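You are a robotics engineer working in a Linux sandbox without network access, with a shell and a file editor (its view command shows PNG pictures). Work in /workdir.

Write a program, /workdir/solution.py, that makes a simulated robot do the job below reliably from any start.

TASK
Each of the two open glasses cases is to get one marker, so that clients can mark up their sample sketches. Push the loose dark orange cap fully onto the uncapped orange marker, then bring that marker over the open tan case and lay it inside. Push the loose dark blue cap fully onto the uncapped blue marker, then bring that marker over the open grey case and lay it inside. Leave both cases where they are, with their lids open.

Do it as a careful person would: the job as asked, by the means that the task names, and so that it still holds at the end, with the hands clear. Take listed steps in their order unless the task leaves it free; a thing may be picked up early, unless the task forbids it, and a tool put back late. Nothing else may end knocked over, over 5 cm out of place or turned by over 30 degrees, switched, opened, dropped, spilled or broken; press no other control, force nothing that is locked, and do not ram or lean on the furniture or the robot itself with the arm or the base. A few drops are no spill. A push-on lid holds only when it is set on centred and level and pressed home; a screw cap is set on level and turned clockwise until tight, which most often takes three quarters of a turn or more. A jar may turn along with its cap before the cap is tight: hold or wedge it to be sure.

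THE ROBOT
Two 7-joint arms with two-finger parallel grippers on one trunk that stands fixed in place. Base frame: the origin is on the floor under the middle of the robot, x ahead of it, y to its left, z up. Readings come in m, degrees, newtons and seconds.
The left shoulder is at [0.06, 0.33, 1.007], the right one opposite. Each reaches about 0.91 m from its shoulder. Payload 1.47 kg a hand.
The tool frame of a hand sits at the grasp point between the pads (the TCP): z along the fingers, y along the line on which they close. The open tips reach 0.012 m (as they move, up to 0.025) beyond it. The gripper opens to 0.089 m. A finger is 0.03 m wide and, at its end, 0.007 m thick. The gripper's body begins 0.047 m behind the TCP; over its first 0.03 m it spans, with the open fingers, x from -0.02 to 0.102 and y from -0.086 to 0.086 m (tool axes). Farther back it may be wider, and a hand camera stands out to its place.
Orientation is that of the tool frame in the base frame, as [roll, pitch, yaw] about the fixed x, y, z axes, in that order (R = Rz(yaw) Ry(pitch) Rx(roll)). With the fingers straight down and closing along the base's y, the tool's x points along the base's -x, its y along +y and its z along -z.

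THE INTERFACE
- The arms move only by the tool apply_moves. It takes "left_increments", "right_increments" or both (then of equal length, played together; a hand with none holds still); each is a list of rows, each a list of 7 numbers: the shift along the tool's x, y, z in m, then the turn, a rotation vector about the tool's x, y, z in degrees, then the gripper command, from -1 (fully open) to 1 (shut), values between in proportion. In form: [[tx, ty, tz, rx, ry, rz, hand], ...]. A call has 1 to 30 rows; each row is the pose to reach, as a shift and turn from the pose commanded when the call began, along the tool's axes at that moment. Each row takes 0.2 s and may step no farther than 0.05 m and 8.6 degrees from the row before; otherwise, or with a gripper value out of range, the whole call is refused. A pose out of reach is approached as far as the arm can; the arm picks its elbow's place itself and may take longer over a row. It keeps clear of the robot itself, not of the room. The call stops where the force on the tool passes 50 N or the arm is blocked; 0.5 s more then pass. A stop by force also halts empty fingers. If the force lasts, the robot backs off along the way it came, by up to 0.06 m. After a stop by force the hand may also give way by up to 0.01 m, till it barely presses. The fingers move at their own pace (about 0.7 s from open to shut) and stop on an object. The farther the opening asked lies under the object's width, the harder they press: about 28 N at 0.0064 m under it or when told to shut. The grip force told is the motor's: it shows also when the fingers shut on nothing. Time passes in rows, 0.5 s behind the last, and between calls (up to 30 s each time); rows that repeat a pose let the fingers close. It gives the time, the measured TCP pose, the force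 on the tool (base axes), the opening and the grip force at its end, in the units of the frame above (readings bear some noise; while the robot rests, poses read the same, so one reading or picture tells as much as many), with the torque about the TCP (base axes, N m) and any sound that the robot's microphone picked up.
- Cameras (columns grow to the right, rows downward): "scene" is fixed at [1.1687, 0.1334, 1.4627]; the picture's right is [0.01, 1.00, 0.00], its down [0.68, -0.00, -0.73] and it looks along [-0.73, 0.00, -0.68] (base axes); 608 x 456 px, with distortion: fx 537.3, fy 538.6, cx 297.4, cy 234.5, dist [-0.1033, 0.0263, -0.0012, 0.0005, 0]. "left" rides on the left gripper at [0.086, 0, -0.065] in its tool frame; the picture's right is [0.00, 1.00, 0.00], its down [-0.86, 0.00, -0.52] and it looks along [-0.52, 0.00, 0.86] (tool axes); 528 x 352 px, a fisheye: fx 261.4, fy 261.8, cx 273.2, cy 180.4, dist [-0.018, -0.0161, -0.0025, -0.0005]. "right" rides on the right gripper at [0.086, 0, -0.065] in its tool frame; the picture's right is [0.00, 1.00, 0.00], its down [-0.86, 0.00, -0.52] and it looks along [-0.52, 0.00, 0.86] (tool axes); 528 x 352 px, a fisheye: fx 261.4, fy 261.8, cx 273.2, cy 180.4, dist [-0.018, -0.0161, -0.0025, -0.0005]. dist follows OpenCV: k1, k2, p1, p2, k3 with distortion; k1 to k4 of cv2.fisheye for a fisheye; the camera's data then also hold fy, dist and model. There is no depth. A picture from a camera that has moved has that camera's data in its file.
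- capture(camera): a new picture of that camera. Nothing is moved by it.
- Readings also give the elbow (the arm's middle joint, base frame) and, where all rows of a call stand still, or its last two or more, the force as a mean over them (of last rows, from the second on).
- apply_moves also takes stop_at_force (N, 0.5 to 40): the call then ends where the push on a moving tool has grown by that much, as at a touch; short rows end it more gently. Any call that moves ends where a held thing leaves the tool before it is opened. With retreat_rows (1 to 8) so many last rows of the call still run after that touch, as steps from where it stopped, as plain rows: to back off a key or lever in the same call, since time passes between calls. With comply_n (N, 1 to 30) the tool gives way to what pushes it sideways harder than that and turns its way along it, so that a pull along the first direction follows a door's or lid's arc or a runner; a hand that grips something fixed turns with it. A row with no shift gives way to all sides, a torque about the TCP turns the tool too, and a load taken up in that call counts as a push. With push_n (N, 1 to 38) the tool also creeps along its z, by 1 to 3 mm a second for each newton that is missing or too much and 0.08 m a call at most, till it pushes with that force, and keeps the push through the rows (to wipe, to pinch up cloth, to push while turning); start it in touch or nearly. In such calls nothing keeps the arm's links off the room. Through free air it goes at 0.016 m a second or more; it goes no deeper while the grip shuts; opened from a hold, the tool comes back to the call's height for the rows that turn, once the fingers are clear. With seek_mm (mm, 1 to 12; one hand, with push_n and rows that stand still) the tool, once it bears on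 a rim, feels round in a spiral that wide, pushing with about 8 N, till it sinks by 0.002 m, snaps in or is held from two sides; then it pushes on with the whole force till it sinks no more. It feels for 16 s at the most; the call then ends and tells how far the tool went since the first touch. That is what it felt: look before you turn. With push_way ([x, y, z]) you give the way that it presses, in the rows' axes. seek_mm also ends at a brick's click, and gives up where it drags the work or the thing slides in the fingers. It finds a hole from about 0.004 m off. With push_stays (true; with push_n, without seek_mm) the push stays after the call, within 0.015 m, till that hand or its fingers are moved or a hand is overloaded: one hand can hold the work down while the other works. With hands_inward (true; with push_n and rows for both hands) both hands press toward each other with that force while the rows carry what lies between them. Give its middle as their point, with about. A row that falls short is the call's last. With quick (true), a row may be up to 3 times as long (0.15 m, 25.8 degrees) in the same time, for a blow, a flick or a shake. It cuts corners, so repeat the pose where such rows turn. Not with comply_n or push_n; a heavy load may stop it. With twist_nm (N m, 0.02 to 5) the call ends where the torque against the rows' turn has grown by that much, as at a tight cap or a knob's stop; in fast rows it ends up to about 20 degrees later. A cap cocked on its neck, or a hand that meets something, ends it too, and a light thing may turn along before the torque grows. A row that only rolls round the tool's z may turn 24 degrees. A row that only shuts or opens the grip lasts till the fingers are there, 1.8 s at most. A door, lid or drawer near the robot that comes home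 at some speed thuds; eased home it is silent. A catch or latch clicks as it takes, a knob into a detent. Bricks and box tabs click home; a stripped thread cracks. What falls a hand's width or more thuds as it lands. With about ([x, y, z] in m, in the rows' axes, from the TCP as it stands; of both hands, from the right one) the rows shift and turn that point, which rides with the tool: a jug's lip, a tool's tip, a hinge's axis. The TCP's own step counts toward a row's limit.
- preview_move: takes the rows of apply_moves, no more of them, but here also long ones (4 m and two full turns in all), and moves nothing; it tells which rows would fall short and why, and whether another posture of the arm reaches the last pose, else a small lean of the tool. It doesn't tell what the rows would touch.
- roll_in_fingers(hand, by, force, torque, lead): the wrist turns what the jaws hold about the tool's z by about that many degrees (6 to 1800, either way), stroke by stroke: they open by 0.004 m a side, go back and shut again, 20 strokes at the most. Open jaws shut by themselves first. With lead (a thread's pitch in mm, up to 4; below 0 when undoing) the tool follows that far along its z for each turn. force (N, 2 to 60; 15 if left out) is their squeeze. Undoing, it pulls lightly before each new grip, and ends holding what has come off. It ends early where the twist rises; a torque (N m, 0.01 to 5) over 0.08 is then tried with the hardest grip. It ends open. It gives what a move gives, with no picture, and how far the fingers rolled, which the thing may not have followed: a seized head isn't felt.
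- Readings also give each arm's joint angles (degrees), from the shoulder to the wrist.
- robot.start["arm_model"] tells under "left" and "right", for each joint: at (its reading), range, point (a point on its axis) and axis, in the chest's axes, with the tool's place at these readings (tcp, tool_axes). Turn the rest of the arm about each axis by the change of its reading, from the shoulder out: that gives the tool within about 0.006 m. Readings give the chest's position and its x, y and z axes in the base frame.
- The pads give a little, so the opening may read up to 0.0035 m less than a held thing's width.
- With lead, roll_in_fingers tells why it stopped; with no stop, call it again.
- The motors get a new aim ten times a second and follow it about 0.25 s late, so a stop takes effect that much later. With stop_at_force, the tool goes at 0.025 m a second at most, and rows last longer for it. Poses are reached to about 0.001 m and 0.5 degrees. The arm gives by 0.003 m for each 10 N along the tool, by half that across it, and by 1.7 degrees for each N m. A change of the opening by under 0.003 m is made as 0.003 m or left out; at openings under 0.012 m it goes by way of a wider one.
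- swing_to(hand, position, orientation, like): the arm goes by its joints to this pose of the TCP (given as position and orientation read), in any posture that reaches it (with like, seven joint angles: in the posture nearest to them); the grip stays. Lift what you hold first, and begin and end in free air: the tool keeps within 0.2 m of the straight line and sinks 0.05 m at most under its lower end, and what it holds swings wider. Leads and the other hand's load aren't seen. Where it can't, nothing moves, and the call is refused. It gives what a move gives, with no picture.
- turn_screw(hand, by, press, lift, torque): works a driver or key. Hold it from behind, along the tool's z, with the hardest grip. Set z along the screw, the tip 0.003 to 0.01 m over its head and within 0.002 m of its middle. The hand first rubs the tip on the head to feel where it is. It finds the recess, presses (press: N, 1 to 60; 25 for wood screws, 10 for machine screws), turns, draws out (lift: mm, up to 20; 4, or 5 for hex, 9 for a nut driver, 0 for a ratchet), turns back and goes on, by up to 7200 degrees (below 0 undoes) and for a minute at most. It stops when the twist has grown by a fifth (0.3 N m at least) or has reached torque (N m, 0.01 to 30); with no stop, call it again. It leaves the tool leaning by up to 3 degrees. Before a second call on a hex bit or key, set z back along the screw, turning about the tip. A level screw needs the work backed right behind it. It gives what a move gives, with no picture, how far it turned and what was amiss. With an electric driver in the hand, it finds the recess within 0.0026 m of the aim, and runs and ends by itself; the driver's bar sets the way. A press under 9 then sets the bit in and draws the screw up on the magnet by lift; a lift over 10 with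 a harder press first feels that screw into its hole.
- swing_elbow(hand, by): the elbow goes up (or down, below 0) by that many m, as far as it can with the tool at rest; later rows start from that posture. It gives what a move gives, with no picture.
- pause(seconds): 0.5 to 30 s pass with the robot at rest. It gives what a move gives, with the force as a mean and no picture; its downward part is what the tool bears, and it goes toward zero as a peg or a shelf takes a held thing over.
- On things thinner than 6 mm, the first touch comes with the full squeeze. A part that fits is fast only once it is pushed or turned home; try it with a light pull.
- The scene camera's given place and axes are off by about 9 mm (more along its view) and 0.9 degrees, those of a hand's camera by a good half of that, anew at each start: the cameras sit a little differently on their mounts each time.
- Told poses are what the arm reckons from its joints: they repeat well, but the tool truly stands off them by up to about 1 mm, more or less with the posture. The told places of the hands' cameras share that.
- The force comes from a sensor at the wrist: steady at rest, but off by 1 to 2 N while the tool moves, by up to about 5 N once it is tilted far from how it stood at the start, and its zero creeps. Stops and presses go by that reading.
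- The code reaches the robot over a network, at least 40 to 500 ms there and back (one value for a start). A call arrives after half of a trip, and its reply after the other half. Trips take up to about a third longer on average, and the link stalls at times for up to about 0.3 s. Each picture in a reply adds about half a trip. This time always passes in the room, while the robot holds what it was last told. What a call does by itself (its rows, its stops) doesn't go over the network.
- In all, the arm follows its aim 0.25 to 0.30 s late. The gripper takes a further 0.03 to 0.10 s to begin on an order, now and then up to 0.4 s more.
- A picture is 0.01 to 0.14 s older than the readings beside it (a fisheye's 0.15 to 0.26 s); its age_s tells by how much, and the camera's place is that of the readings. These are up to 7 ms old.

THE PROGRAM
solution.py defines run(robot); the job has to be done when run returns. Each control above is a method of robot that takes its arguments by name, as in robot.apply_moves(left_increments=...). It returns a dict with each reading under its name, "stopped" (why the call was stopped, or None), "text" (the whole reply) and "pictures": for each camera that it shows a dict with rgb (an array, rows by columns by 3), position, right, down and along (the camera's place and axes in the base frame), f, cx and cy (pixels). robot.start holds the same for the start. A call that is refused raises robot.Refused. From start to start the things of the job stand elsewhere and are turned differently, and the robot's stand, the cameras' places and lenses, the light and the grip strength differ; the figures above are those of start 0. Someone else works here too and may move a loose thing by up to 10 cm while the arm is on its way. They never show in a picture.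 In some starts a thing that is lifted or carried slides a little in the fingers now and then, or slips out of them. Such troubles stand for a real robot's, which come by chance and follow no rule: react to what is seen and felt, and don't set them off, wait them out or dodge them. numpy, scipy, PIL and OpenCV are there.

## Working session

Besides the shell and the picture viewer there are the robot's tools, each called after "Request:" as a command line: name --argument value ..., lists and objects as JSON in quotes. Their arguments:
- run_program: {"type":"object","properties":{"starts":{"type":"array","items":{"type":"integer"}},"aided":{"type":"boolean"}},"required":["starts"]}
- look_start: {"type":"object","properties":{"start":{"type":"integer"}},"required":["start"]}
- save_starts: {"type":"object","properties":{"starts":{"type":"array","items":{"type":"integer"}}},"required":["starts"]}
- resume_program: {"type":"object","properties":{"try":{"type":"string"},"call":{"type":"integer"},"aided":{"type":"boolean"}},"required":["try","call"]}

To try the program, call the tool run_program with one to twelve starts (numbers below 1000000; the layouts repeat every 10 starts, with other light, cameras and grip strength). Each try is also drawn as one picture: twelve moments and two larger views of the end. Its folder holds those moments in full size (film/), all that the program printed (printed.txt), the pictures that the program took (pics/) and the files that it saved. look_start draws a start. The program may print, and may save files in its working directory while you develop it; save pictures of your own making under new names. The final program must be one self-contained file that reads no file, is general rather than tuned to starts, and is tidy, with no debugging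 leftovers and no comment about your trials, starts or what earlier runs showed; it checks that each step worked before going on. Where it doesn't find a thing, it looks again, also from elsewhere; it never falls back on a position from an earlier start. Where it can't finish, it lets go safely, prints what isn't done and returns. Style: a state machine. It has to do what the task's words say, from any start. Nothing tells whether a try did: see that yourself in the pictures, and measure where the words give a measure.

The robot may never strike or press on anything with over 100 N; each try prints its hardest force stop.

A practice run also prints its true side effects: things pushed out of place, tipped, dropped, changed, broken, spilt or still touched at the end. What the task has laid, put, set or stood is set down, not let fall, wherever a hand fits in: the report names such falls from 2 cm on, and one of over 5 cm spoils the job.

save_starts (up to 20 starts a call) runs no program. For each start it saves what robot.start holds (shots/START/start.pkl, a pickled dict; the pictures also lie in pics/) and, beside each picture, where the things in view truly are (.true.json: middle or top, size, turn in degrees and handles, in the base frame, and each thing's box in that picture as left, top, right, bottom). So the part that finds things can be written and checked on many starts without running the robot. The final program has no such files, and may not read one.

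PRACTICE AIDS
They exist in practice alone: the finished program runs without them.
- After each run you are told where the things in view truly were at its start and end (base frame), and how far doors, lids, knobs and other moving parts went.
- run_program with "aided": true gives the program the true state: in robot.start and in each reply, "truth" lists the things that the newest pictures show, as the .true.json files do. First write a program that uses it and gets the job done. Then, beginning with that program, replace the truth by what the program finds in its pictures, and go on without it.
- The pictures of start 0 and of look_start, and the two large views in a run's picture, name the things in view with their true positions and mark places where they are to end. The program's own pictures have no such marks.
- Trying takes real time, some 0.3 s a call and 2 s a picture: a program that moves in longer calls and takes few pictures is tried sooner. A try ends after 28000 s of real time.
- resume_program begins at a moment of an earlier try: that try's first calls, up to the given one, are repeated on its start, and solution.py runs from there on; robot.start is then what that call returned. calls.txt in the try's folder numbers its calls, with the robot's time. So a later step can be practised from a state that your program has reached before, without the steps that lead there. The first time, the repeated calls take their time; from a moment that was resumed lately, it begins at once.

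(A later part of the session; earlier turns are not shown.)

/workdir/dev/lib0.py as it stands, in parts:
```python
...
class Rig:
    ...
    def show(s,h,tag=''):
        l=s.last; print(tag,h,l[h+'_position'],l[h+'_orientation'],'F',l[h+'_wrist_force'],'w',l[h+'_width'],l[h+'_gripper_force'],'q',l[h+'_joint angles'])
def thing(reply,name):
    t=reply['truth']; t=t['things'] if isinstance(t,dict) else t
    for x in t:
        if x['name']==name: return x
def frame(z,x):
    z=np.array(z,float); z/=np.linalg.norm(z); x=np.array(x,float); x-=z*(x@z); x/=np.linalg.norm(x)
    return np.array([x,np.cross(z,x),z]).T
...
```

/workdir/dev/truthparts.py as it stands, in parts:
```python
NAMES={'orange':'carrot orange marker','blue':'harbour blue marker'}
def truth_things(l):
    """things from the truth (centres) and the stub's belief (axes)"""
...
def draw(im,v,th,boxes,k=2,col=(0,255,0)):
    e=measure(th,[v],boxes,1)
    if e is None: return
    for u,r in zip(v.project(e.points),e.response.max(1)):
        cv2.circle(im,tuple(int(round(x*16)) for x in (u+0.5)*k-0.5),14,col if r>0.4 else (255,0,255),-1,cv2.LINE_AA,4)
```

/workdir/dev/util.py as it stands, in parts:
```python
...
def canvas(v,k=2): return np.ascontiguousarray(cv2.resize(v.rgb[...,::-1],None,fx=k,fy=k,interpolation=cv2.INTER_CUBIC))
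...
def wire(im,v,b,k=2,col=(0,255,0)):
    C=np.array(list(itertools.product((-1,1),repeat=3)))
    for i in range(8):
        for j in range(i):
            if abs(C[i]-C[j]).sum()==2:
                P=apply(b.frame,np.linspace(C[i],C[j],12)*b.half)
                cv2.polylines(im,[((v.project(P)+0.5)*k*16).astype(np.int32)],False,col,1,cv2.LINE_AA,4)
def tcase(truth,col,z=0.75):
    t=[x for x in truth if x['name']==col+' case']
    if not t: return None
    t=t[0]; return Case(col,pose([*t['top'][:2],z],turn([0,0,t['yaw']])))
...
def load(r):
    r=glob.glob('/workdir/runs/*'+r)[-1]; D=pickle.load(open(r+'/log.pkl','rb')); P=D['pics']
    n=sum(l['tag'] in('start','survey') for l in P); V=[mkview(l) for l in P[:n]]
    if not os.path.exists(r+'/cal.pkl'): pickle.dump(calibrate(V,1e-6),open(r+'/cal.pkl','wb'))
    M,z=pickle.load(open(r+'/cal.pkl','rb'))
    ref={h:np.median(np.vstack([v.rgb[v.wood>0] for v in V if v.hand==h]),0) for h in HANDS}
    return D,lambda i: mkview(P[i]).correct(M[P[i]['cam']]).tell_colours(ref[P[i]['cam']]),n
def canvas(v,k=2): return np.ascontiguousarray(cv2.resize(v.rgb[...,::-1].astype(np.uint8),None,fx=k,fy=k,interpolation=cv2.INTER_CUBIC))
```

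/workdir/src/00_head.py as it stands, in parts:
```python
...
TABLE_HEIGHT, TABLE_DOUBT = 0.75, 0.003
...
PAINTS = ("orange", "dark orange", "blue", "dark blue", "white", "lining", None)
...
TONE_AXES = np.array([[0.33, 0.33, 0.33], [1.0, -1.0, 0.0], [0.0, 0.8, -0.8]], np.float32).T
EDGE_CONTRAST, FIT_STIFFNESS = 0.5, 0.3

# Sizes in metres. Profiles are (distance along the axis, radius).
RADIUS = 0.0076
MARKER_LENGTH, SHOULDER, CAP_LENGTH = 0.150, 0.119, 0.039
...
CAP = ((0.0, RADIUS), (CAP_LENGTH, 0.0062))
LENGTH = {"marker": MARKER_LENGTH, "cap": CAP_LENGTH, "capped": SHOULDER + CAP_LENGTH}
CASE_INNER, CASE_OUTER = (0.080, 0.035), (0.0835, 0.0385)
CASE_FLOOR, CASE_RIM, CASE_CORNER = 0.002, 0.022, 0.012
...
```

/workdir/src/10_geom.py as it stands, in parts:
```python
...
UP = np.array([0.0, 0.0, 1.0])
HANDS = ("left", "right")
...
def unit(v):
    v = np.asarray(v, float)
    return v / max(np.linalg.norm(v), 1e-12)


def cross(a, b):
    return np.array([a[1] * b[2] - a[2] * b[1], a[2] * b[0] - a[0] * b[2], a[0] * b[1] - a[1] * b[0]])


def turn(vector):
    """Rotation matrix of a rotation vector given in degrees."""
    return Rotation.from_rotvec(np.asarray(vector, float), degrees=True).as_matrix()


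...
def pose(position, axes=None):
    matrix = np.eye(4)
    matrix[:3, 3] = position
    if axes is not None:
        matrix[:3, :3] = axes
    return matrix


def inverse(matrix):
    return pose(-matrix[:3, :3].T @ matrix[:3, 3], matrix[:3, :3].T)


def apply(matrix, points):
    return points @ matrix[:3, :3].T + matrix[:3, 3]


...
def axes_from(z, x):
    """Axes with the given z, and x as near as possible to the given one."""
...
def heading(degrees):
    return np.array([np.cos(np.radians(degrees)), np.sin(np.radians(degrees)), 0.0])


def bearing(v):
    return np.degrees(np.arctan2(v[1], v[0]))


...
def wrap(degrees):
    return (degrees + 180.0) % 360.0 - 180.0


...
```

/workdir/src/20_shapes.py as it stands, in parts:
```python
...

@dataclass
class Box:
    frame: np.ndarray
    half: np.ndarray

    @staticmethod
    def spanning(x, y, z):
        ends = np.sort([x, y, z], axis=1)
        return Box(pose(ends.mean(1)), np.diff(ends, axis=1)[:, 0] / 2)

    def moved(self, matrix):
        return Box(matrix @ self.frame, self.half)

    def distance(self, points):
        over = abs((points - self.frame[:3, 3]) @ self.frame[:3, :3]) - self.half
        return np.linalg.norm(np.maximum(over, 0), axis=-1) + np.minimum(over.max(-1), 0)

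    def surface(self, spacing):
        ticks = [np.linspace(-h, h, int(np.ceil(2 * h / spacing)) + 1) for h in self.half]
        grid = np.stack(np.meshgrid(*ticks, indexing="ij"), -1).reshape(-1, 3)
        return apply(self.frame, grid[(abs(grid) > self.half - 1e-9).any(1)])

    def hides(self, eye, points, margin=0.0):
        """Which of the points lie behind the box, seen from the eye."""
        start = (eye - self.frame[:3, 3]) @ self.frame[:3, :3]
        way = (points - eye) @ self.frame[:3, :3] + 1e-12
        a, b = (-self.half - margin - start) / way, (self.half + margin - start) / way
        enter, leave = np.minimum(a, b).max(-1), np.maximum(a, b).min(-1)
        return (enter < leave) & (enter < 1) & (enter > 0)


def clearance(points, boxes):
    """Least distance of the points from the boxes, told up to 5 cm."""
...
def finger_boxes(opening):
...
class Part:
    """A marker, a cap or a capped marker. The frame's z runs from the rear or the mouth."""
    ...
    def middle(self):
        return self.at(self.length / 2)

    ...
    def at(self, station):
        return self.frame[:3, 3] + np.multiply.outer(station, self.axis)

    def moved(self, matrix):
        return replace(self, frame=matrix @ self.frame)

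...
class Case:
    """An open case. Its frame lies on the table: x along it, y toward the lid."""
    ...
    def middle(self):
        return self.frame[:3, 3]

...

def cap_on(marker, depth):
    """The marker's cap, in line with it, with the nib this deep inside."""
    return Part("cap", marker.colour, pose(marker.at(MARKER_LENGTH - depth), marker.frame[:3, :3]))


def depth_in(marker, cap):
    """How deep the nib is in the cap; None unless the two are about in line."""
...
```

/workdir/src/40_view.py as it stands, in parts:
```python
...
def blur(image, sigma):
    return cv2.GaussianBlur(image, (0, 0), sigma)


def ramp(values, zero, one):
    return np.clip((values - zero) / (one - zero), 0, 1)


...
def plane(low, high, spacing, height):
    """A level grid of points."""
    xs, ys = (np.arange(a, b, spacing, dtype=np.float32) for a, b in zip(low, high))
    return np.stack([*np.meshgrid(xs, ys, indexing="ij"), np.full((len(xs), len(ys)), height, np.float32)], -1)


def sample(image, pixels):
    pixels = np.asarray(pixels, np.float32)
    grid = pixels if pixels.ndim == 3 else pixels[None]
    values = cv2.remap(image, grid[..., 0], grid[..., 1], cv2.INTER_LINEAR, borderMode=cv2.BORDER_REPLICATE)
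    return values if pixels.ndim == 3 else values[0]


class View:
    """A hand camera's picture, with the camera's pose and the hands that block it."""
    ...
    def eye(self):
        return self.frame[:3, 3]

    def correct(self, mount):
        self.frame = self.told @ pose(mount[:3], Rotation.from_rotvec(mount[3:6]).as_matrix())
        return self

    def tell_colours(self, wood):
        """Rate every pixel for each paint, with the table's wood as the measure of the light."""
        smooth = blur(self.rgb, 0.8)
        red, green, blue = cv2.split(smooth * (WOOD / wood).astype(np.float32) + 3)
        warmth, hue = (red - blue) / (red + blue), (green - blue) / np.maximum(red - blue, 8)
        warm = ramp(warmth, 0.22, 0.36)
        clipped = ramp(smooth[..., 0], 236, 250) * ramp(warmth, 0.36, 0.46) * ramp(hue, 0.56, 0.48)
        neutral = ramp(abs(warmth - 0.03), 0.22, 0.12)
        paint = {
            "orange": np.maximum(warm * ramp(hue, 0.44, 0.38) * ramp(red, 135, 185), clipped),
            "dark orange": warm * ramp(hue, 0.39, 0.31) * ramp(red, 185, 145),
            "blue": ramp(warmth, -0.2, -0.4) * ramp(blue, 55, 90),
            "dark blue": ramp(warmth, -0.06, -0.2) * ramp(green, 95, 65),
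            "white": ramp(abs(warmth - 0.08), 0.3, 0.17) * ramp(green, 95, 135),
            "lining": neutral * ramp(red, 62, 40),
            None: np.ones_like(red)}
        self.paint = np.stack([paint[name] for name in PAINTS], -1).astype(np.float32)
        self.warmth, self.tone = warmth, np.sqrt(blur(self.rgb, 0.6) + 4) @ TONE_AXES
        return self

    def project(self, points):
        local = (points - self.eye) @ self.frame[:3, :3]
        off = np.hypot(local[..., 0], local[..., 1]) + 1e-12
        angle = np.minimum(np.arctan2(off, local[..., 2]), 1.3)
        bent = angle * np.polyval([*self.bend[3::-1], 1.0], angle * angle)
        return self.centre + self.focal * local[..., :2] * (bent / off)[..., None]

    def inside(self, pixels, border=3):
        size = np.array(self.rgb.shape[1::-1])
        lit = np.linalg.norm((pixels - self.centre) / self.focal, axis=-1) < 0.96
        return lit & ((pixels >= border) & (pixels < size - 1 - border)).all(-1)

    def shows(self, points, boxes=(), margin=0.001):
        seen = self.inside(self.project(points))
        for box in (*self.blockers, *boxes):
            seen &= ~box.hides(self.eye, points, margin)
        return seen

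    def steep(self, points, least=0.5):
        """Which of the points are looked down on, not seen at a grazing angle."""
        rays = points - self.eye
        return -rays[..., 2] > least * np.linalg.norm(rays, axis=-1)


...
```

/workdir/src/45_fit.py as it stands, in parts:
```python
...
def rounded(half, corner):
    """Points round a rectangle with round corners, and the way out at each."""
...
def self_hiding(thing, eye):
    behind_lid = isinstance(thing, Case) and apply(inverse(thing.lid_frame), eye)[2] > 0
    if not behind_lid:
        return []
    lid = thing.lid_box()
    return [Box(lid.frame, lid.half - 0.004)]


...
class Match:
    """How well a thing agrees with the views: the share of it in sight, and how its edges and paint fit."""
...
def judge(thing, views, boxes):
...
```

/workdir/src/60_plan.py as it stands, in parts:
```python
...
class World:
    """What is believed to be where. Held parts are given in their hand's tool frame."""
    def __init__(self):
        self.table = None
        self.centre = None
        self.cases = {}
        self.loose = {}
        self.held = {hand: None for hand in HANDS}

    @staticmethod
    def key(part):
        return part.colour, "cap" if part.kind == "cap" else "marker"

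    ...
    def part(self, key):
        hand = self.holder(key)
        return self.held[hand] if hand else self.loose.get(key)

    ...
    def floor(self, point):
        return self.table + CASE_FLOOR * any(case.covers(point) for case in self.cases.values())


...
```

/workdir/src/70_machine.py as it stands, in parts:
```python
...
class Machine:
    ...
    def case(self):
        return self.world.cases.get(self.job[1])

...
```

View /workdir/dev/a.png

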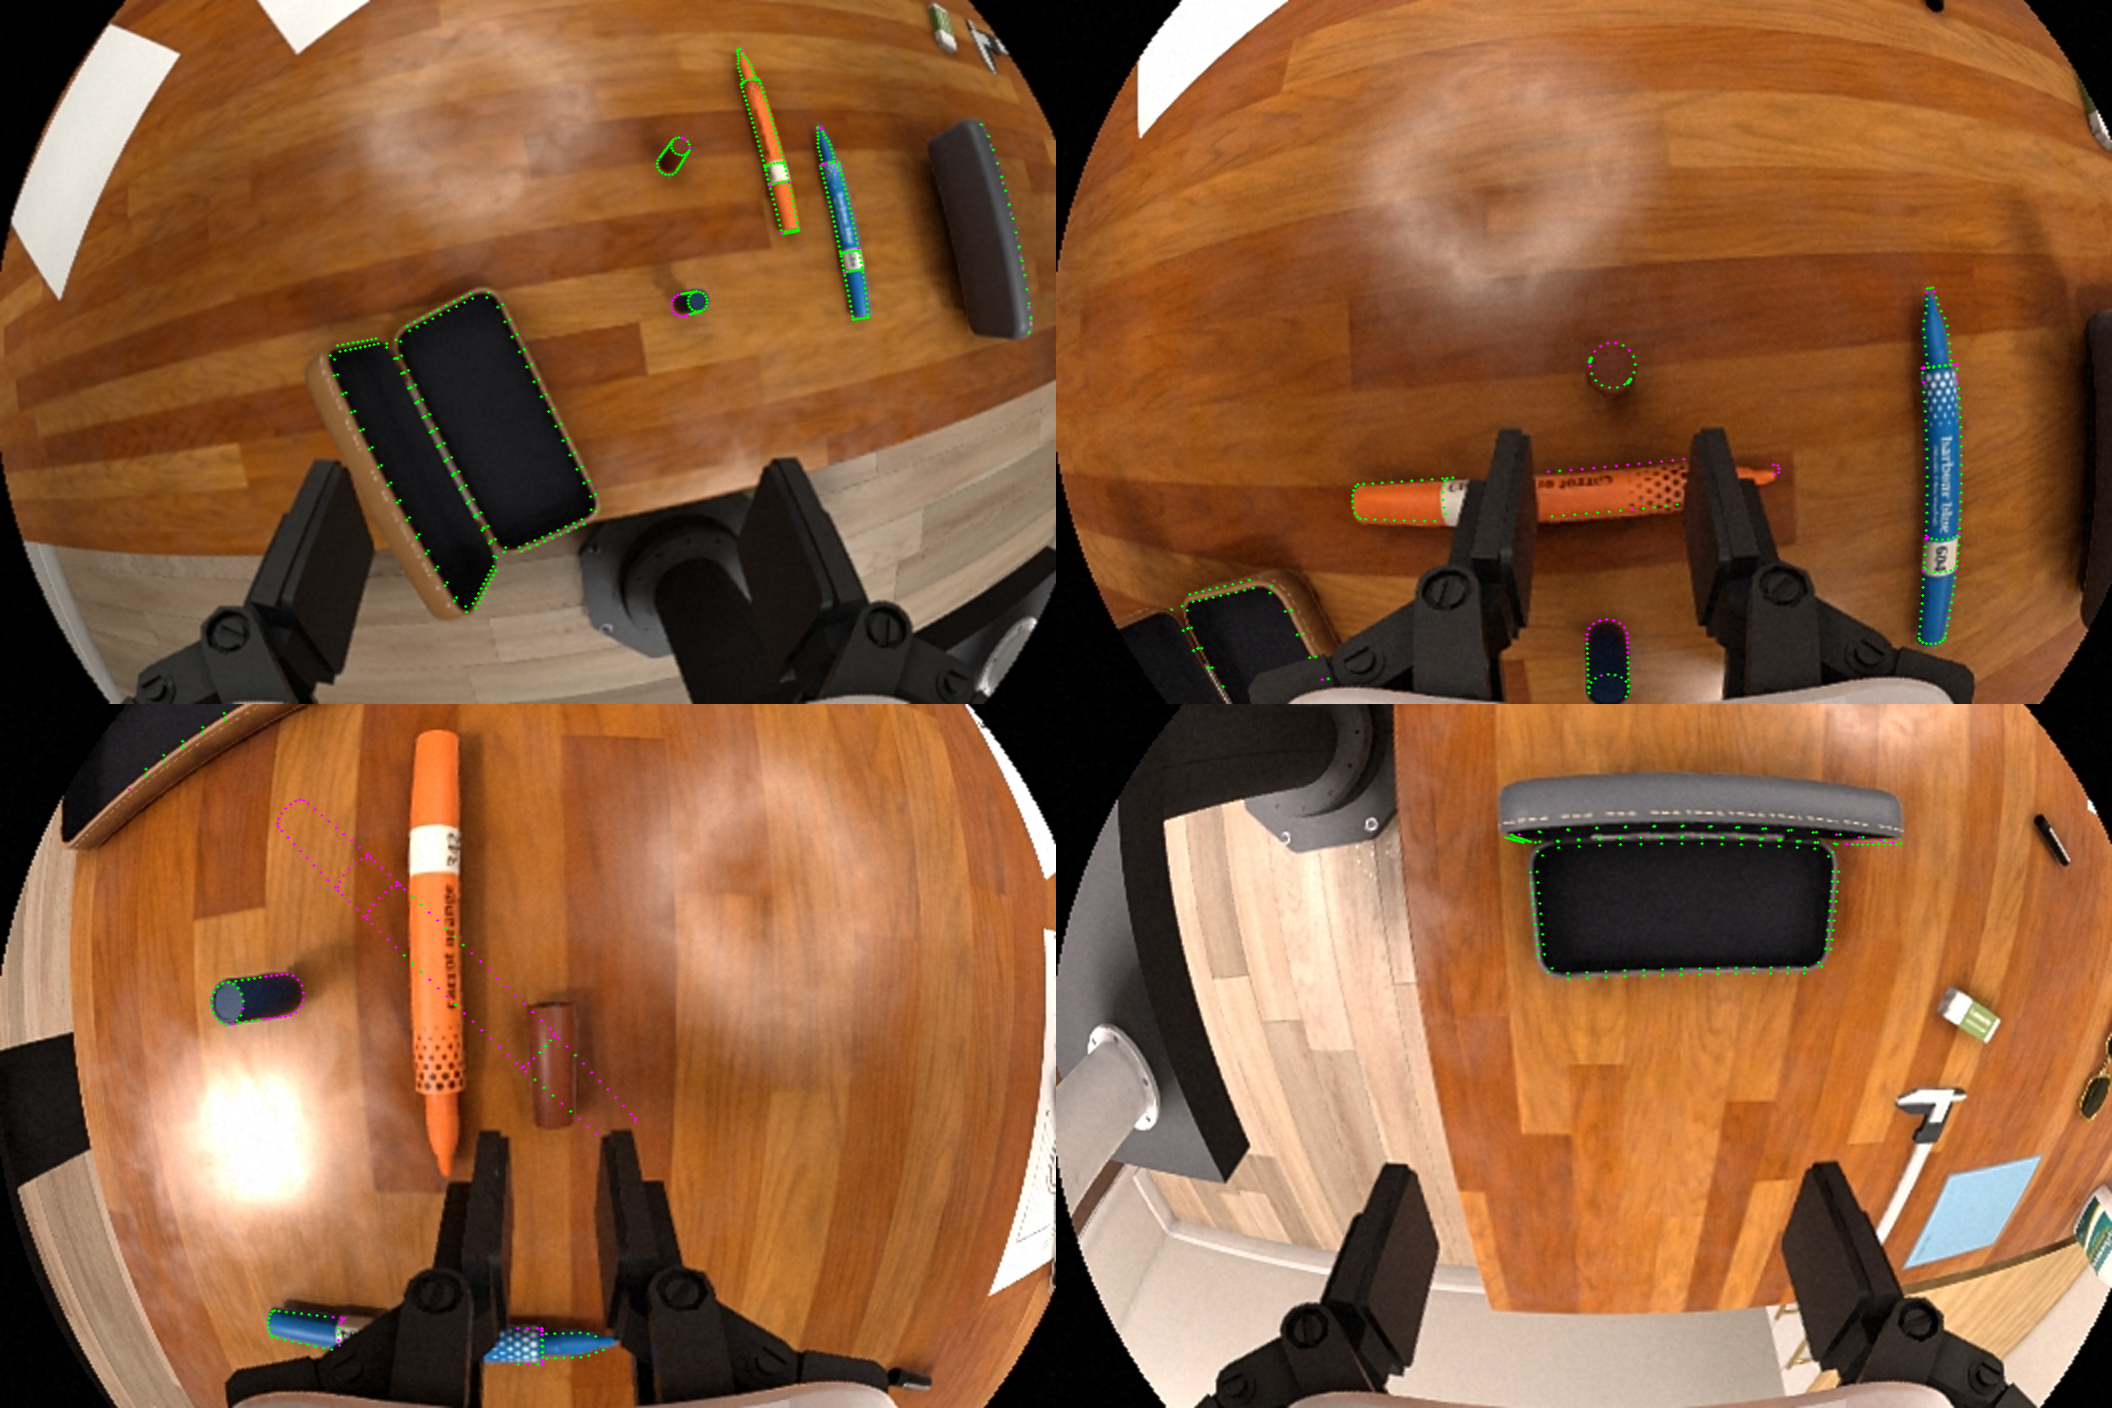

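```bash
cd /workdir && cat > src/50_eyes.py <<'E'


# ---------------------------------------------------------------- finding things

MAP_LOW, MAP_HIGH, MAP_STEP = np.array([0.25, -0.60]), np.array([0.88, 0.60]), 0.003


@lru_cache(maxsize=None)
def stencil(length, width, yaw, flank):
    """A filter for a blob of this size and heading: its mean, less that of its surround."""
    reach = int((np.hypot(length, width) / 2 + 2 * flank) / MAP_STEP) + 1
    x, y = np.mgrid[-reach:reach + 1, -reach:reach + 1] * MAP_STEP
    c, s, _ = heading(yaw)
    beyond = np.maximum(abs(x * c + y * s) - length / 2, abs(y * c - x * s) - width / 2)
    core, surround = ramp(beyond, 0.0015, -0.0015), (beyond > 0.003) & (beyond < 0.003 + flank)
    return (core / core.sum() - 0.8 * surround / surround.sum()).astype(np.float32)


def peaks(picture, length, width, yaws, count, least):
    """The best places and headings of such a blob on a map."""
    layers = np.array([cv2.filter2D(picture, -1, stencil(length, width, yaw, 0.008), borderType=cv2.BORDER_CONSTANT)
                       for yaw in yaws])
    best = layers.max(0)
    for _ in range(count):
        row, column = np.unravel_index(best.argmax(), best.shape)
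        if best[row, column] < least:
            return
        yield MAP_LOW + MAP_STEP * np.array([row, column]), yaws[layers[:, row, column].argmax()]
        cv2.circle(best, (int(column), int(row)), int(max(0.012, length / 6) / MAP_STEP), 0.0, -1)


def freedom_of(thing, shift, degrees, airborne=False):
    """The twists by which a fit may move a thing: on the table, or also off it."""
    rows = [(shift, 0, 0, 0, 0, 0), (0, shift, 0, 0, 0, 0)]
    if isinstance(thing, Case) or not thing.upright:
        rows.append((0, 0, 0, 0, 0, np.radians(degrees)))
    if airborne:
        rows += [(0, 0, shift, 0, 0, 0), (0, 0, 0, *cross(UP, thing.axis) * np.radians(degrees))]
    return np.array(rows, float)


class Eyes:
    """Keeps the world's belief in step with what the hand cameras show."""

    def __init__(self, arms, world):
        self.arms, self.world = arms, world
        self.mounts, self.wood = {}, {}

    def view(self, hand, picture):
        blockers = [box.moved(self.arms.tool(h)) for h in HANDS
                    for box in (finger_boxes if h == hand else hand_boxes)(self.arms.width(h))]
        view = View(picture, hand, blockers)
        return self.prepared(view) if self.mounts else view

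    def prepared(self, view):
        return view.correct(self.mounts[view.hand]).tell_colours(self.wood[view.hand])

    def look(self, hand):
        return self.view(hand, self.arms.picture(hand))

    def calibrate(self, views):
        """Find the cameras' mounts, their colour of wood, the table's height and where it is bare."""
        self.mounts, self.world.table = calibrate(views, 0.01)
        if abs(self.world.table - TABLE_HEIGHT) < TABLE_DOUBT:
            self.mounts, self.world.table = calibrate(views, 1e-6)
        for hand in HANDS:
            self.wood[hand] = np.median(np.vstack([v.rgb[v.wood > 0] for v in views if v.hand == hand]), axis=0)
        for view in views:
            self.prepared(view)

    def in_the_way(self, key):
        """Boxes of all else that may hide this thing."""
        boxes = [box for other, part in self.world.loose.items() if other != key for box in part.boxes()]
        boxes += [box for hand, part in self.world.held.items() if part and World.key(part) != key
                  for box in part.moved(self.arms.tool(hand)).boxes()]
        return boxes + [box for colour, case in self.world.cases.items() if (colour, "case") != key for box in case.boxes()]

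    def near(self, thing, views):
        return [view for view in views if np.linalg.norm(thing.middle - view.eye) < SIGHT]

    def matched(self, key, thing, views, shift, degrees):
        """The best fit of the thing near this pose: at rest on the floor or, for a marker, propped up."""
        views, boxes = self.near(thing, views), self.in_the_way(key)
        if not views:
            return Match(thing, 0.0, 0.0, 0.0)
        rest = thing if isinstance(thing, Case) else self.world.resting(thing)
        best = judge(fit(rest, views, boxes, freedom_of(rest, shift, degrees)), views, boxes)
        if key[1] == "marker" and best.edges < CLEAR_EDGES and self.world.may_be_propped(thing):
            propped = judge(fit(thing, views, boxes, freedom_of(thing, 0.012, 10, True)), views, boxes)
            heights = propped.thing.at(np.array([0, thing.length]))[:, 2] - self.world.table - RADIUS
            if propped.edges > best.edges + 0.1 and heights.max() > 0.005 and heights.min() > -0.006:
                return propped
        return best

    def paint_map(self, views, paint, height):
        """How much of a paint the views show at each point of a level plane."""
        grid = plane(MAP_LOW, MAP_HIGH, MAP_STEP, self.world.table + height)
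        total, count = np.zeros((2, *grid.shape[:2]), np.float32)
        for view in views:
            low, high = (np.clip((view.eye[:2] + k * 0.3 - MAP_LOW) / MAP_STEP, 0, None).astype(int) for k in (-1, 1))
            window = np.s_[low[0]:high[0], low[1]:high[1]]
            if grid[window].size:
                pixels = view.project(grid[window])
                seen = view.inside(pixels) & view.steep(grid[window], 0.3) & (sample(view.hands, pixels) == 0)
                total[window] += seen * sample(np.ascontiguousarray(view.paint[..., PAINTS.index(paint)]), pixels)
                count[window] += seen
        return total / np.maximum(count, 1)

    def guesses(self, key, views):
        """Rough poses at which the paint of this thing shows."""
        colour, name = key
        if name == "case":
            picture = self.paint_map(views, "lining", CASE_RIM)
            for spot, yaw in peaks(picture, *np.multiply(2, CASE_INNER), range(0, 180, 10), 6, 0.3):
                yield from (Case(colour, pose([*spot, self.world.table], turn(UP * (yaw + k)))) for k in (0, 180))
            return
        kind = "capped" if colour in self.world.capped else name
        paint = "dark " + colour if kind == "cap" else colour
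        length = LENGTH[kind] if kind == "cap" else MARKER_LENGTH
        for height in (RADIUS,) if kind == "cap" else (RADIUS, CASE_RIM):
            picture = self.paint_map(views, paint, height)
            if kind != "cap":
                picture += self.paint_map(views, "dark " + colour, height) * (0.5 if kind == "capped" else 0.2)
            for spot, yaw in peaks(picture, length, 0.011, range(0, 180, 15 if kind == "cap" else 6), 3, 0.2):
                for way in (1, -1):
                    yield Part.around(kind, colour, [*spot, self.world.table + height], way * heading(yaw))
        if kind == "cap":
            picture = np.mean([self.paint_map(views, paint, height) for height in (0.004, 0.02, 0.035)], axis=0)
            for spot, _ in peaks(picture, 0.009, 0.009, [0], 3, 0.25):
                for way in (1, -1):
                    yield Part.around(kind, colour, [*spot, self.world.table + CAP_LENGTH / 2], way * UP)

    def shell_colour(self, case, views):
        points, _ = rounded(tuple(np.mean([CASE_INNER, CASE_OUTER], axis=0)), CASE_CORNER + 0.002)
        points = np.vstack([apply(case.frame, points + UP * CASE_RIM), apply(case.lid_frame, points)])
        warmth = [sample(view.warmth, view.project(points))[view.shows(points, self_hiding(case, view.eye))]
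                  for view in self.near(case, views)]
        return "tan" if np.median(np.concatenate(warmth)) > 0.27 else "grey"

    def detect(self, key, views):
        """The best match of this thing anywhere in the views, or None."""
        shift, degrees = {"case": (0.012, 7), "marker": (0.012, 5), "cap": (0.005, 14)}[key[1]]
        matches = [self.matched(key, guess, views, shift, degrees) for guess in self.guesses(key, views)]
        matches = [m for m in matches if m.shown > 0.45 and m.quality > 0.05
                   and (key[1] != "case" or self.shell_colour(m.thing, views) == key[0])]
        return max(matches, key=lambda m: m.edges * (0.5 + m.paint), default=None)
E
python3 - <<'E'
p='/workdir/src/40_view.py'; s=open(p).read()
s=s.replace('''        self.warmth, self.tone = warmth, np.sqrt(blur(self.rgb, 0.6) + 4) @ TONE_AXES
''','''        self.warmth, self.tone = warmth, np.sqrt(blur(self.rgb, 0.6) + 4) @ TONE_AXES
        self.hands = np.zeros_like(red)
        for box in self.blockers:
            pixels = self.project(box.surface(0.02))
            if self.inside(pixels).any():
                cv2.fillConvexPoly(self.hands, cv2.convexHull(pixels.astype(np.int32)), 1.0)
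''')
open(p,'w').write(s)
p='/workdir/src/00_head.py'; s=open(p).read()
s=s.replace('''EDGE_CONTRAST, FIT_STIFFNESS = 0.5, 0.3
''','''EDGE_CONTRAST, FIT_STIFFNESS = 0.5, 0.3
SIGHT, CLEAR_EDGES = 0.42, 0.55
''')
open(p,'w').write(s)
p='/workdir/src/20_shapes.py'; s=open(p).read()
s=s.replace('''    frame: np.ndarray

    @property
    def axis(self):''','''    frame: np.ndarray

    @staticmethod
    def around(kind, colour, middle, axis):
        return Part(kind, colour, pose(middle - unit(axis) * LENGTH[kind] / 2, axes_from(axis, UP)))

    @property
    def axis(self):''')
s=s.replace("\n\n\n\n\ndef cap_on","\n\n\ndef cap_on")
open(p,'w').write(s)
p='/workdir/src/60_plan.py'; s=open(p).read()
s=s.replace('''        self.loose = {}
''','''        self.loose = {}
        self.capped = set()
''',1)
s=s.replace('''

@dataclass
class Grasp:''','''
    def resting(self, part):
        """The part as it would stand or lie on the floor under it."""
        axis, height = unit(part.axis * [1, 1, 0]), RADIUS
        if part.upright:
            axis, height = UP * np.sign(part.axis[2]), part.length / 2
        elif part.kind == "cap":
            axis, height = axis + UP * (CAP[1][1] - RADIUS) / CAP_LENGTH, (RADIUS + CAP[1][1]) / 2
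        return Part.around(part.kind, part.colour, np.array([*part.middle[:2], self.floor(part.middle) + height]), axis)

    def may_be_propped(self, part):
        others = [*self.cases.values(), *(p for key, p in self.loose.items() if key != self.key(part))]
        return clearance(self.resting(part).points(), [box for other in others for box in other.boxes()]) < 0.006


@dataclass
class Grasp:''')
open(p,'w').write(s)
E
cat >> dev/truthparts.py <<'E'
class FakeArms:
    def __init__(s,l): s.l=l
    def tool(s,h): return s.l['T'][h]
    def width(s,h): return s.l['w'][h]
def tmid(l,key,capped):
    tr={t['name']:t for t in l['truth']}
    if key[1]=='case':
        t=tr.get(key[0]+' case'); return t and np.array([*t['top'][:2],0.75])
    t=tr.get(NAMES[key[0]]+(' cap' if key[1]=='cap' else ''))
    return t and np.array(t['centre'])
def err(l,key,th):
    t=tmid(l,key,False)
    if t is None: return np.full(3,np.nan)
    return 1000*((th.middle if key[1]!='marker' else th.at(0.075))-t)
KEYS=[('tan','case'),('grey','case'),('orange','marker'),('blue','marker'),('orange','cap'),('blue','cap')]
E
cat > dev/f2.py <<'E'
exec(open('dev/util.py').read()); exec(open('dev/truthparts.py').read())
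for r in sys.argv[1:]:
    D,get,n=load(r); V=[get(i) for i in range(n)]; w=World(); w.table=0.75; l=D['pics'][n-1]; E=Eyes(FakeArms(l),w)
    l=dict(truth=list({t['name']:t for q in D['pics'][:n] for t in q['truth']}.values()))
    out=r
    for k in KEYS:
        t=time.time(); m=E.detect(k,V); t=time.time()-t
        if not m: out+=' | NONE'; continue
        e=err(l,k,m.thing)
        if k[1]=='case': w.cases[k[0]]=m.thing; a=wrap(bearing(m.thing.frame[:3,0])-bearing(tcase(l['truth'],k[0]).frame[:3,0]))
        else: w.loose[k]=m.thing; a=m.thing.axis[2] if k[1]=='cap' else bearing(m.thing.axis)
        out+=' | %.1f %.1f a%.1f e%.2f p%.2f %.0fs'%(e[0],e[1],a,m.edges,m.paint,t)
    print(out)
E
python3 dev/f2.py 008_start2 009_start2{1,3,4,5} 012_start{26,27,28,30,32,33}
```

```text
008_start2 | -0.8 0.3 a-1.2 e0.82 p0.93 1s | 0.0 1.6 a0.4 e0.83 p1.00 1s | 0.5 0.1 a-0.4 e0.59 p0.56 1s | 0.8 -2.5 a-2.5 e0.65 p0.69 1s | -2.1 -3.5 a1.0 e0.70 p0.96 1s | 0.6 -0.9 a1.0 e0.65 p0.69 1s
009_start21 | -2.0 0.3 a0.4 e0.82 p0.96 1s | 0.1 1.0 a0.2 e0.83 p1.00 1s | 0.5 -1.1 a-0.1 e0.79 p0.92 1s | 0.0 -1.0 a0.0 e0.81 p0.87 2s | 0.7 -0.1 a1.0 e0.76 p1.00 1s | 0.2 0.1 a1.0 e0.72 p0.85 1s
009_start23 | -1.7 0.4 a0.3 e0.80 p0.94 1s | 1.4 -0.4 a0.2 e0.82 p1.00 1s | -0.5 0.8 a-0.2 e0.75 p0.82 1s | -0.2 0.7 a0.1 e0.75 p0.81 1s | -0.2 0.4 a1.0 e0.76 p1.00 1s | -0.2 0.2 a1.0 e0.68 p0.79 0s
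009_start24 | -0.5 -1.0 a-0.3 e0.75 p0.85 1s | 2.4 2.2 a-0.3 e0.83 p0.99 1s | 1.4 2.8 a-0.4 e0.67 p0.78 1s | 1.0 1.9 a0.1 e0.71 p0.79 1s | -0.7 -0.1 a1.0 e0.71 p0.93 1s | 0.2 0.5 a-1.0 e0.63 p0.71 1s
009_start25 | -1.3 2.4 a0.9 e0.78 p0.88 1s | 1.6 0.1 a-0.2 e0.86 p0.93 1s | 0.4 1.2 a-0.5 e0.60 p0.70 1s | 0.6 0.1 a0.0 e0.71 p0.72 1s | 0.8 -1.6 a1.0 e0.77 p1.00 1s | -0.3 -0.3 a-1.0 e0.62 p0.66 1s
012_start26 | 2.0 -0.6 a0.5 e0.83 p1.00 1s | -0.5 2.4 a0.2 e0.84 p0.99 1s | 1.1 -1.5 a0.4 e0.70 p0.80 1s | 0.3 0.2 a-0.2 e0.71 p0.81 1s | 1.1 -0.6 a1.0 e0.72 p0.99 1s | 0.7 -1.4 a-1.0 e0.64 p0.77 1s
012_start27 | -0.1 2.0 a0.4 e0.85 p0.95 1s | 1.5 -0.7 a0.1 e0.85 p0.99 1s | -0.0 1.2 a-0.2 e0.79 p0.89 1s | -0.3 1.0 a0.0 e0.85 p0.89 2s | 0.2 1.2 a1.0 e0.73 p0.97 1s | 0.4 1.4 a1.0 e0.72 p0.84 1s
012_start28 | -0.5 -1.2 a1.0 e0.78 p0.94 1s | 1.7 1.5 a0.2 e0.80 p0.99 1s | 0.8 1.9 a-0.4 e0.76 p0.86 1s | 0.5 1.5 a-0.2 e0.79 p0.82 2s | 1.2 1.7 a1.0 e0.75 p1.00 1s | 0.8 0.6 a-1.0 e0.65 p0.75 1s
012_start30 | 4.6 0.7 a0.1 e0.84 p1.00 1s | 0.8 -0.2 a-0.4 e0.84 p0.99 1s | -0.8 -3.9 a-0.7 e0.70 p0.76 1s | -1.4 -3.2 a-0.9 e0.72 p0.81 1s | -0.2 -2.0 a1.0 e0.76 p1.00 1s | -0.7 -0.8 a1.0 e0.68 p0.83 1s
012_start32 | 1.3 -0.1 a-0.4 e0.81 p0.96 1s | -1.7 1.0 a0.7 e0.83 p1.00 1s | -2.0 -0.0 a-0.3 e0.74 p0.86 1s | -1.9 -0.6 a0.0 e0.79 p0.82 1s | -1.5 0.0 a1.0 e0.69 p1.00 1s | -0.8 -0.7 a-1.0 e0.62 p0.74 1s
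012_start33 | -0.1 -0.9 a-0.1 e0.79 p0.94 1s | 1.1 -2.3 a0.0 e0.82 p1.00 1s | -0.3 -0.9 a-0.4 e0.70 p0.79 1s | -0.7 -0.6 a0.0 e0.73 p0.77 2s | 0.6 -0.5 a-1.0 e0.73 p1.00 1s | -0.1 -0.6 a-1.0 e0.66 p0.80 1s
```

```bash
cd /workdir && cat > dev/zoom.py <<'E'
exec(open('dev/util.py').read()); exec(open('dev/truthparts.py').read())
def crop(v,things,boxes=[],half=36,k=5):
    c=v.project(things[0].middle).astype(int); im=canvas(v,k)
    im=(255*(im/255.)**0.7).astype(np.uint8); raw=im.copy()
    for th,col in zip(things,[(0,255,0),(255,255,0)]): draw(im,v,th,boxes,k,col)
    f=lambda im: cv2.getRectSubPix(im,(2*half*k,2*half*k),(float(c[0]*k),float(c[1]*k)))
    return np.vstack([f(raw),f(im)])
if __name__=='__main__':
    ims=[]
    for a in sys.argv[1:]:
        r,i,c,n=a.split(':'); D,get,_=load(r); l=D['pics'][int(i)]; v=get(int(i)); T,H=truth_things(l)
        th=T[c,n]; f=fit(th,[v],[],freedom_of(th,0.004,5)); print(a,1000*(f.middle-th.middle)); ims.append(crop(v,[f]))
    cv2.imwrite('dev/a.png',np.hstack(ims))
E
python3 dev/zoom.py 012_start26:18:blue:cap 012_start26:19:blue:cap 012_start26:11:blue:cap 012_start26:9:orange:cap
cat > dev/f3.py <<'E'
exec(open('dev/util.py').read()); exec(open('dev/truthparts.py').read())
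# mount that the truth asks for, against the calibrated one
for r in sys.argv[1:]:
    D,get,n=load(r); M,_=pickle.load(open(glob.glob('runs/*'+r)[-1]+'/cal.pkl','rb')); rows={h:[] for h in HANDS}
    for i,l in enumerate(D['pics'][:60]):
        v=get(i); T,H=truth_things(l)
        for k,th in T.items():
            if k[1]=='case' or np.linalg.norm(th.middle-v.eye)>0.35: continue
            bx=[b for kk,o in T.items() if kk!=k for b in o.boxes()]+[b for h,p in H.items() for b in p.moved(l['T'][h]).boxes()]
            m=judge(fit(th,[v],bx,freedom_of(th,0.004,3)),[v],bx)
            if m.shown>0.9 and m.edges>0.55: rows[l['cam']].append((i,k,th.middle,m.thing.middle,v))
    for h in HANDS:
        A,b=[],[]
        for i,k,t,f,v in rows[h]:
            p=apply(inverse(v.frame),t); q=apply(inverse(v.frame),f); d=unit(p); Pm=np.eye(3)-np.outer(d,d)
            S=np.array([[0,-p[2],p[1]],[p[2],0,-p[0]],[-p[1],p[0],0]])
            A.append(Pm@np.hstack([-np.eye(3),S])); b.append(Pm@(q-p))
        A,b=np.vstack(A),np.hstack(b); x=np.linalg.solve(A.T@A/0.0005**2+np.diag([1/0.003**2]*3+[1/0.01**2]*3),A.T@b/0.0005**2)
        print(r,h,len(rows[h]),'cal',np.round(M[h]*[1e3,1e3,1e3,57,57,57],2),'more',np.round(x*[1e3,1e3,1e3,57,57,57],2),'rms %.2f -> %.2f'%(1e3*np.sqrt((b**2).mean()*3),1e3*np.sqrt(((b-A@x)**2).mean()*3)))
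E
python3 dev/f3.py 012_start{26,28,30,32}
```

```text
012_start26:18:blue:cap [-0.0522  0.4569  0.    ]
012_start26:19:blue:cap [-0.0033  0.2734  0.    ]
012_start26:11:blue:cap [ 0.0173 -0.8452  0.    ]
012_start26:9:orange:cap [-0.5437  0.2182  0.    ]
012_start26 left 42 cal [-1.26  1.59 -2.7   0.07 -0.22 -0.04] more [ 0.52  0.27  1.29 -0.01 -0.23  0.19] rms 1.15 -> 0.82
012_start26 right 24 cal [-2.81 -0.91 -8.21 -0.74  0.5   0.01] more [ 1.14 -0.67 -0.08  0.03 -0.22  0.03] rms 1.27 -> 0.88
012_start28 left 48 cal [-6.08  8.91 -7.83 -0.37  0.12 -0.21] more [-0.23  0.9  -3.82  0.19 -0.16  0.26] rms 2.39 -> 1.31
012_start28 right 12 cal [ 2.24 -1.28 -7.66 -0.83 -0.55 -0.37] more [-0.79  0.7   2.34  0.12  0.29 -0.34] rms 1.82 -> 0.65
012_start30 left 57 cal [-5.04  6.8  -0.47 -0.4   0.44 -0.1 ] more [ 0.73 -2.71  2.15 -0.45 -0.13 -0.57] rms 2.10 -> 0.98
012_start30 right 7 cal [ 0.68  9.75  6.34  0.43  0.35 -0.51] more [-1.23 -0.33  0.26 -0.07 -0.09  0.16] rms 1.44 -> 0.45
012_start32 left 17 cal [ 6.88  6.94 -3.55 -0.06  0.13 -0.01] more [-0.3  -0.53 -1.2  -0.08 -0.05  0.06] rms 0.88 -> 0.46
012_start32 right 48 cal [ 0.93  3.7  -4.6  -0.1   0.25 -0.35] more [ 2.5  -2.02  0.74 -0.25 -0.76  0.34] rms 2.07 -> 1.07
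```

View /workdir/dev/a.png

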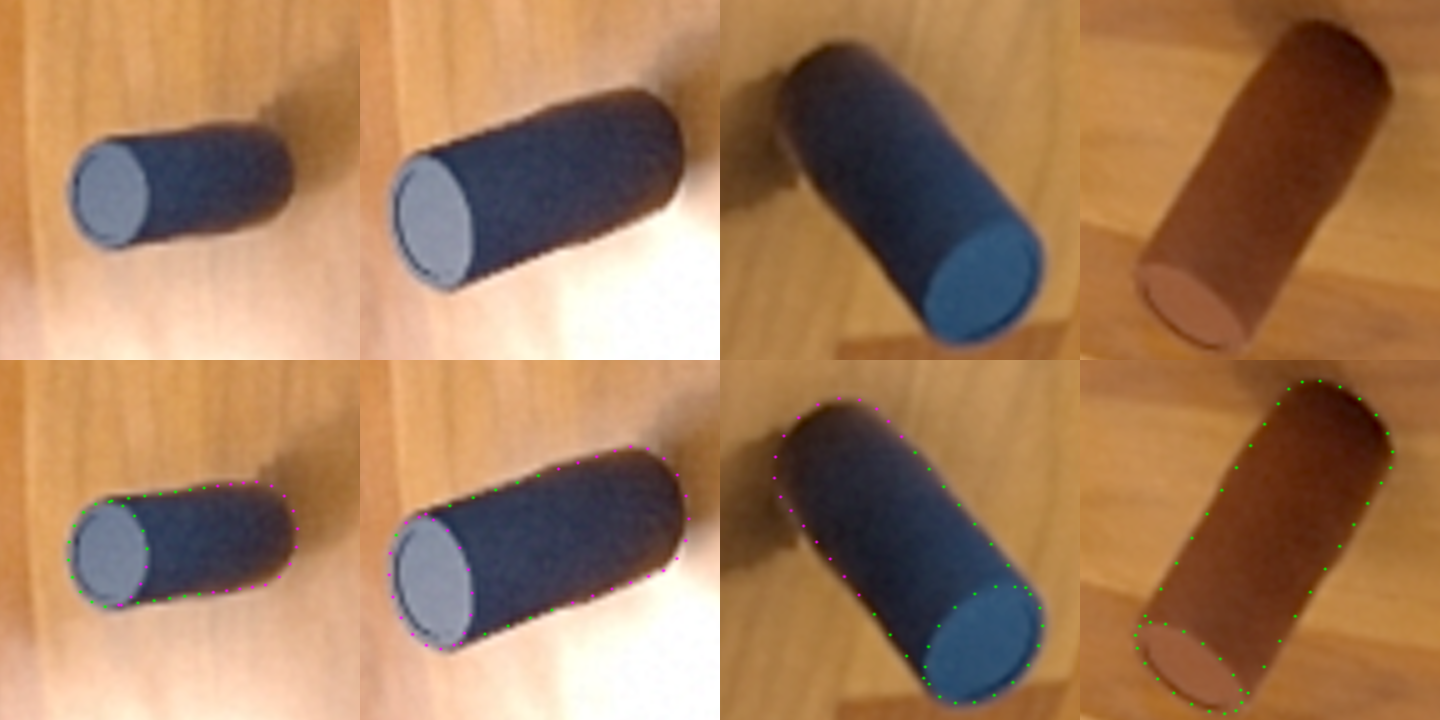

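```bash
cd /workdir && cat > dev/truemount.py <<'E'
exec(open('dev/util.py').read()); exec(open('dev/truthparts.py').read())
for r in sys.argv[1:]:
    D,get,n=load(r); d=glob.glob('runs/*'+r)[-1]; M,_=pickle.load(open(d+'/cal.pkl','rb')); rows={h:[] for h in HANDS}; out={}
    for i,l in enumerate(D['pics'][:90]):
        v=get(i); T,H=truth_things(l)
        for k,th in T.items():
            if np.linalg.norm(th.middle-v.eye)>0.35: continue
            bx=[b for kk,o in T.items() if kk!=k for b in o.boxes()]+[b for h,p in H.items() for b in p.moved(l['T'][h]).boxes()]
            m=judge(fit(th,[v],bx,freedom_of(th,0.004,3)),[v],bx)
            if m.shown>0.9 and m.edges>0.55: rows[l['cam']].append((i,k,th.middle,m.thing.middle,v))
    for h in HANDS:
        A,b=[],[]
        for i,k,t,f,v in rows[h]:
            p=apply(inverse(v.frame),t); q=apply(inverse(v.frame),f); dd=unit(p); Pm=np.eye(3)-np.outer(dd,dd)
            S=np.array([[0,-p[2],p[1]],[p[2],0,-p[0]],[-p[1],p[0],0]])
            A.append(Pm@np.hstack([-np.eye(3),S])); b.append(Pm@(q-p))
        A,b=np.vstack(A),np.hstack(b); w=np.ones(len(b))
        for _ in range(4):
            x=np.linalg.solve(A.T@(A*w[:,None])/0.0007**2+np.diag([1/0.003**2]*3+[1/0.01**2]*3),A.T@(b*w)/0.0007**2); w=1/(1+((b-A@x)/0.001)**2)
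        out[h]=(M[h]+x,len(rows[h]))
    pickle.dump(out,open(d+'/truemount.pkl','wb')); print(r,[out[h][1] for h in HANDS])
E
(python3 dev/truemount.py 008_start2 009_start2{1,3,4,5} & python3 dev/truemount.py 012_start{26,27,28,30,32,33}; wait)
cat > dev/fing.py <<'E'
exec(open('dev/util.py').read())
ims=[]
for r,h in (('012_start26','left'),('012_start27','right'),('012_start30','left'),('009_start21','right')):
    D,get,n=load(r); M=pickle.load(open(glob.glob('runs/*'+r)[-1]+'/truemount.pkl','rb')); i=2+(h=='right'); l=D['pics'][i]; v=get(i).correct(M[h][0]); k=4
    im=canvas(v,k); im=(255*(im/255.)**0.5).astype(np.uint8)
    for j in (0,3): wire(im,v,finger_boxes(l['w'][h])[j].moved(l['T'][h]),k)
    ims.append(np.vstack([im[215*k:335*k,110*k:210*k],im[215*k:335*k,340*k:440*k]])); print(l['w'][h])
cv2.imwrite('dev/a.png',np.hstack(ims))
E
python3 dev/fing.py
```

```text
008_start2 [25, 13]
009_start21 [19, 17]
009_start23 [32, 11]
009_start24 [45, 50]
009_start25 [50, 74]
012_start26 [44, 30]
012_start27 [26, 82]
012_start28 [49, 28]
012_start30 [57, 8]
012_start32 [18, 68]
012_start33 [59, 18]
0.0889
0.0887
0.0889
0.0888
```

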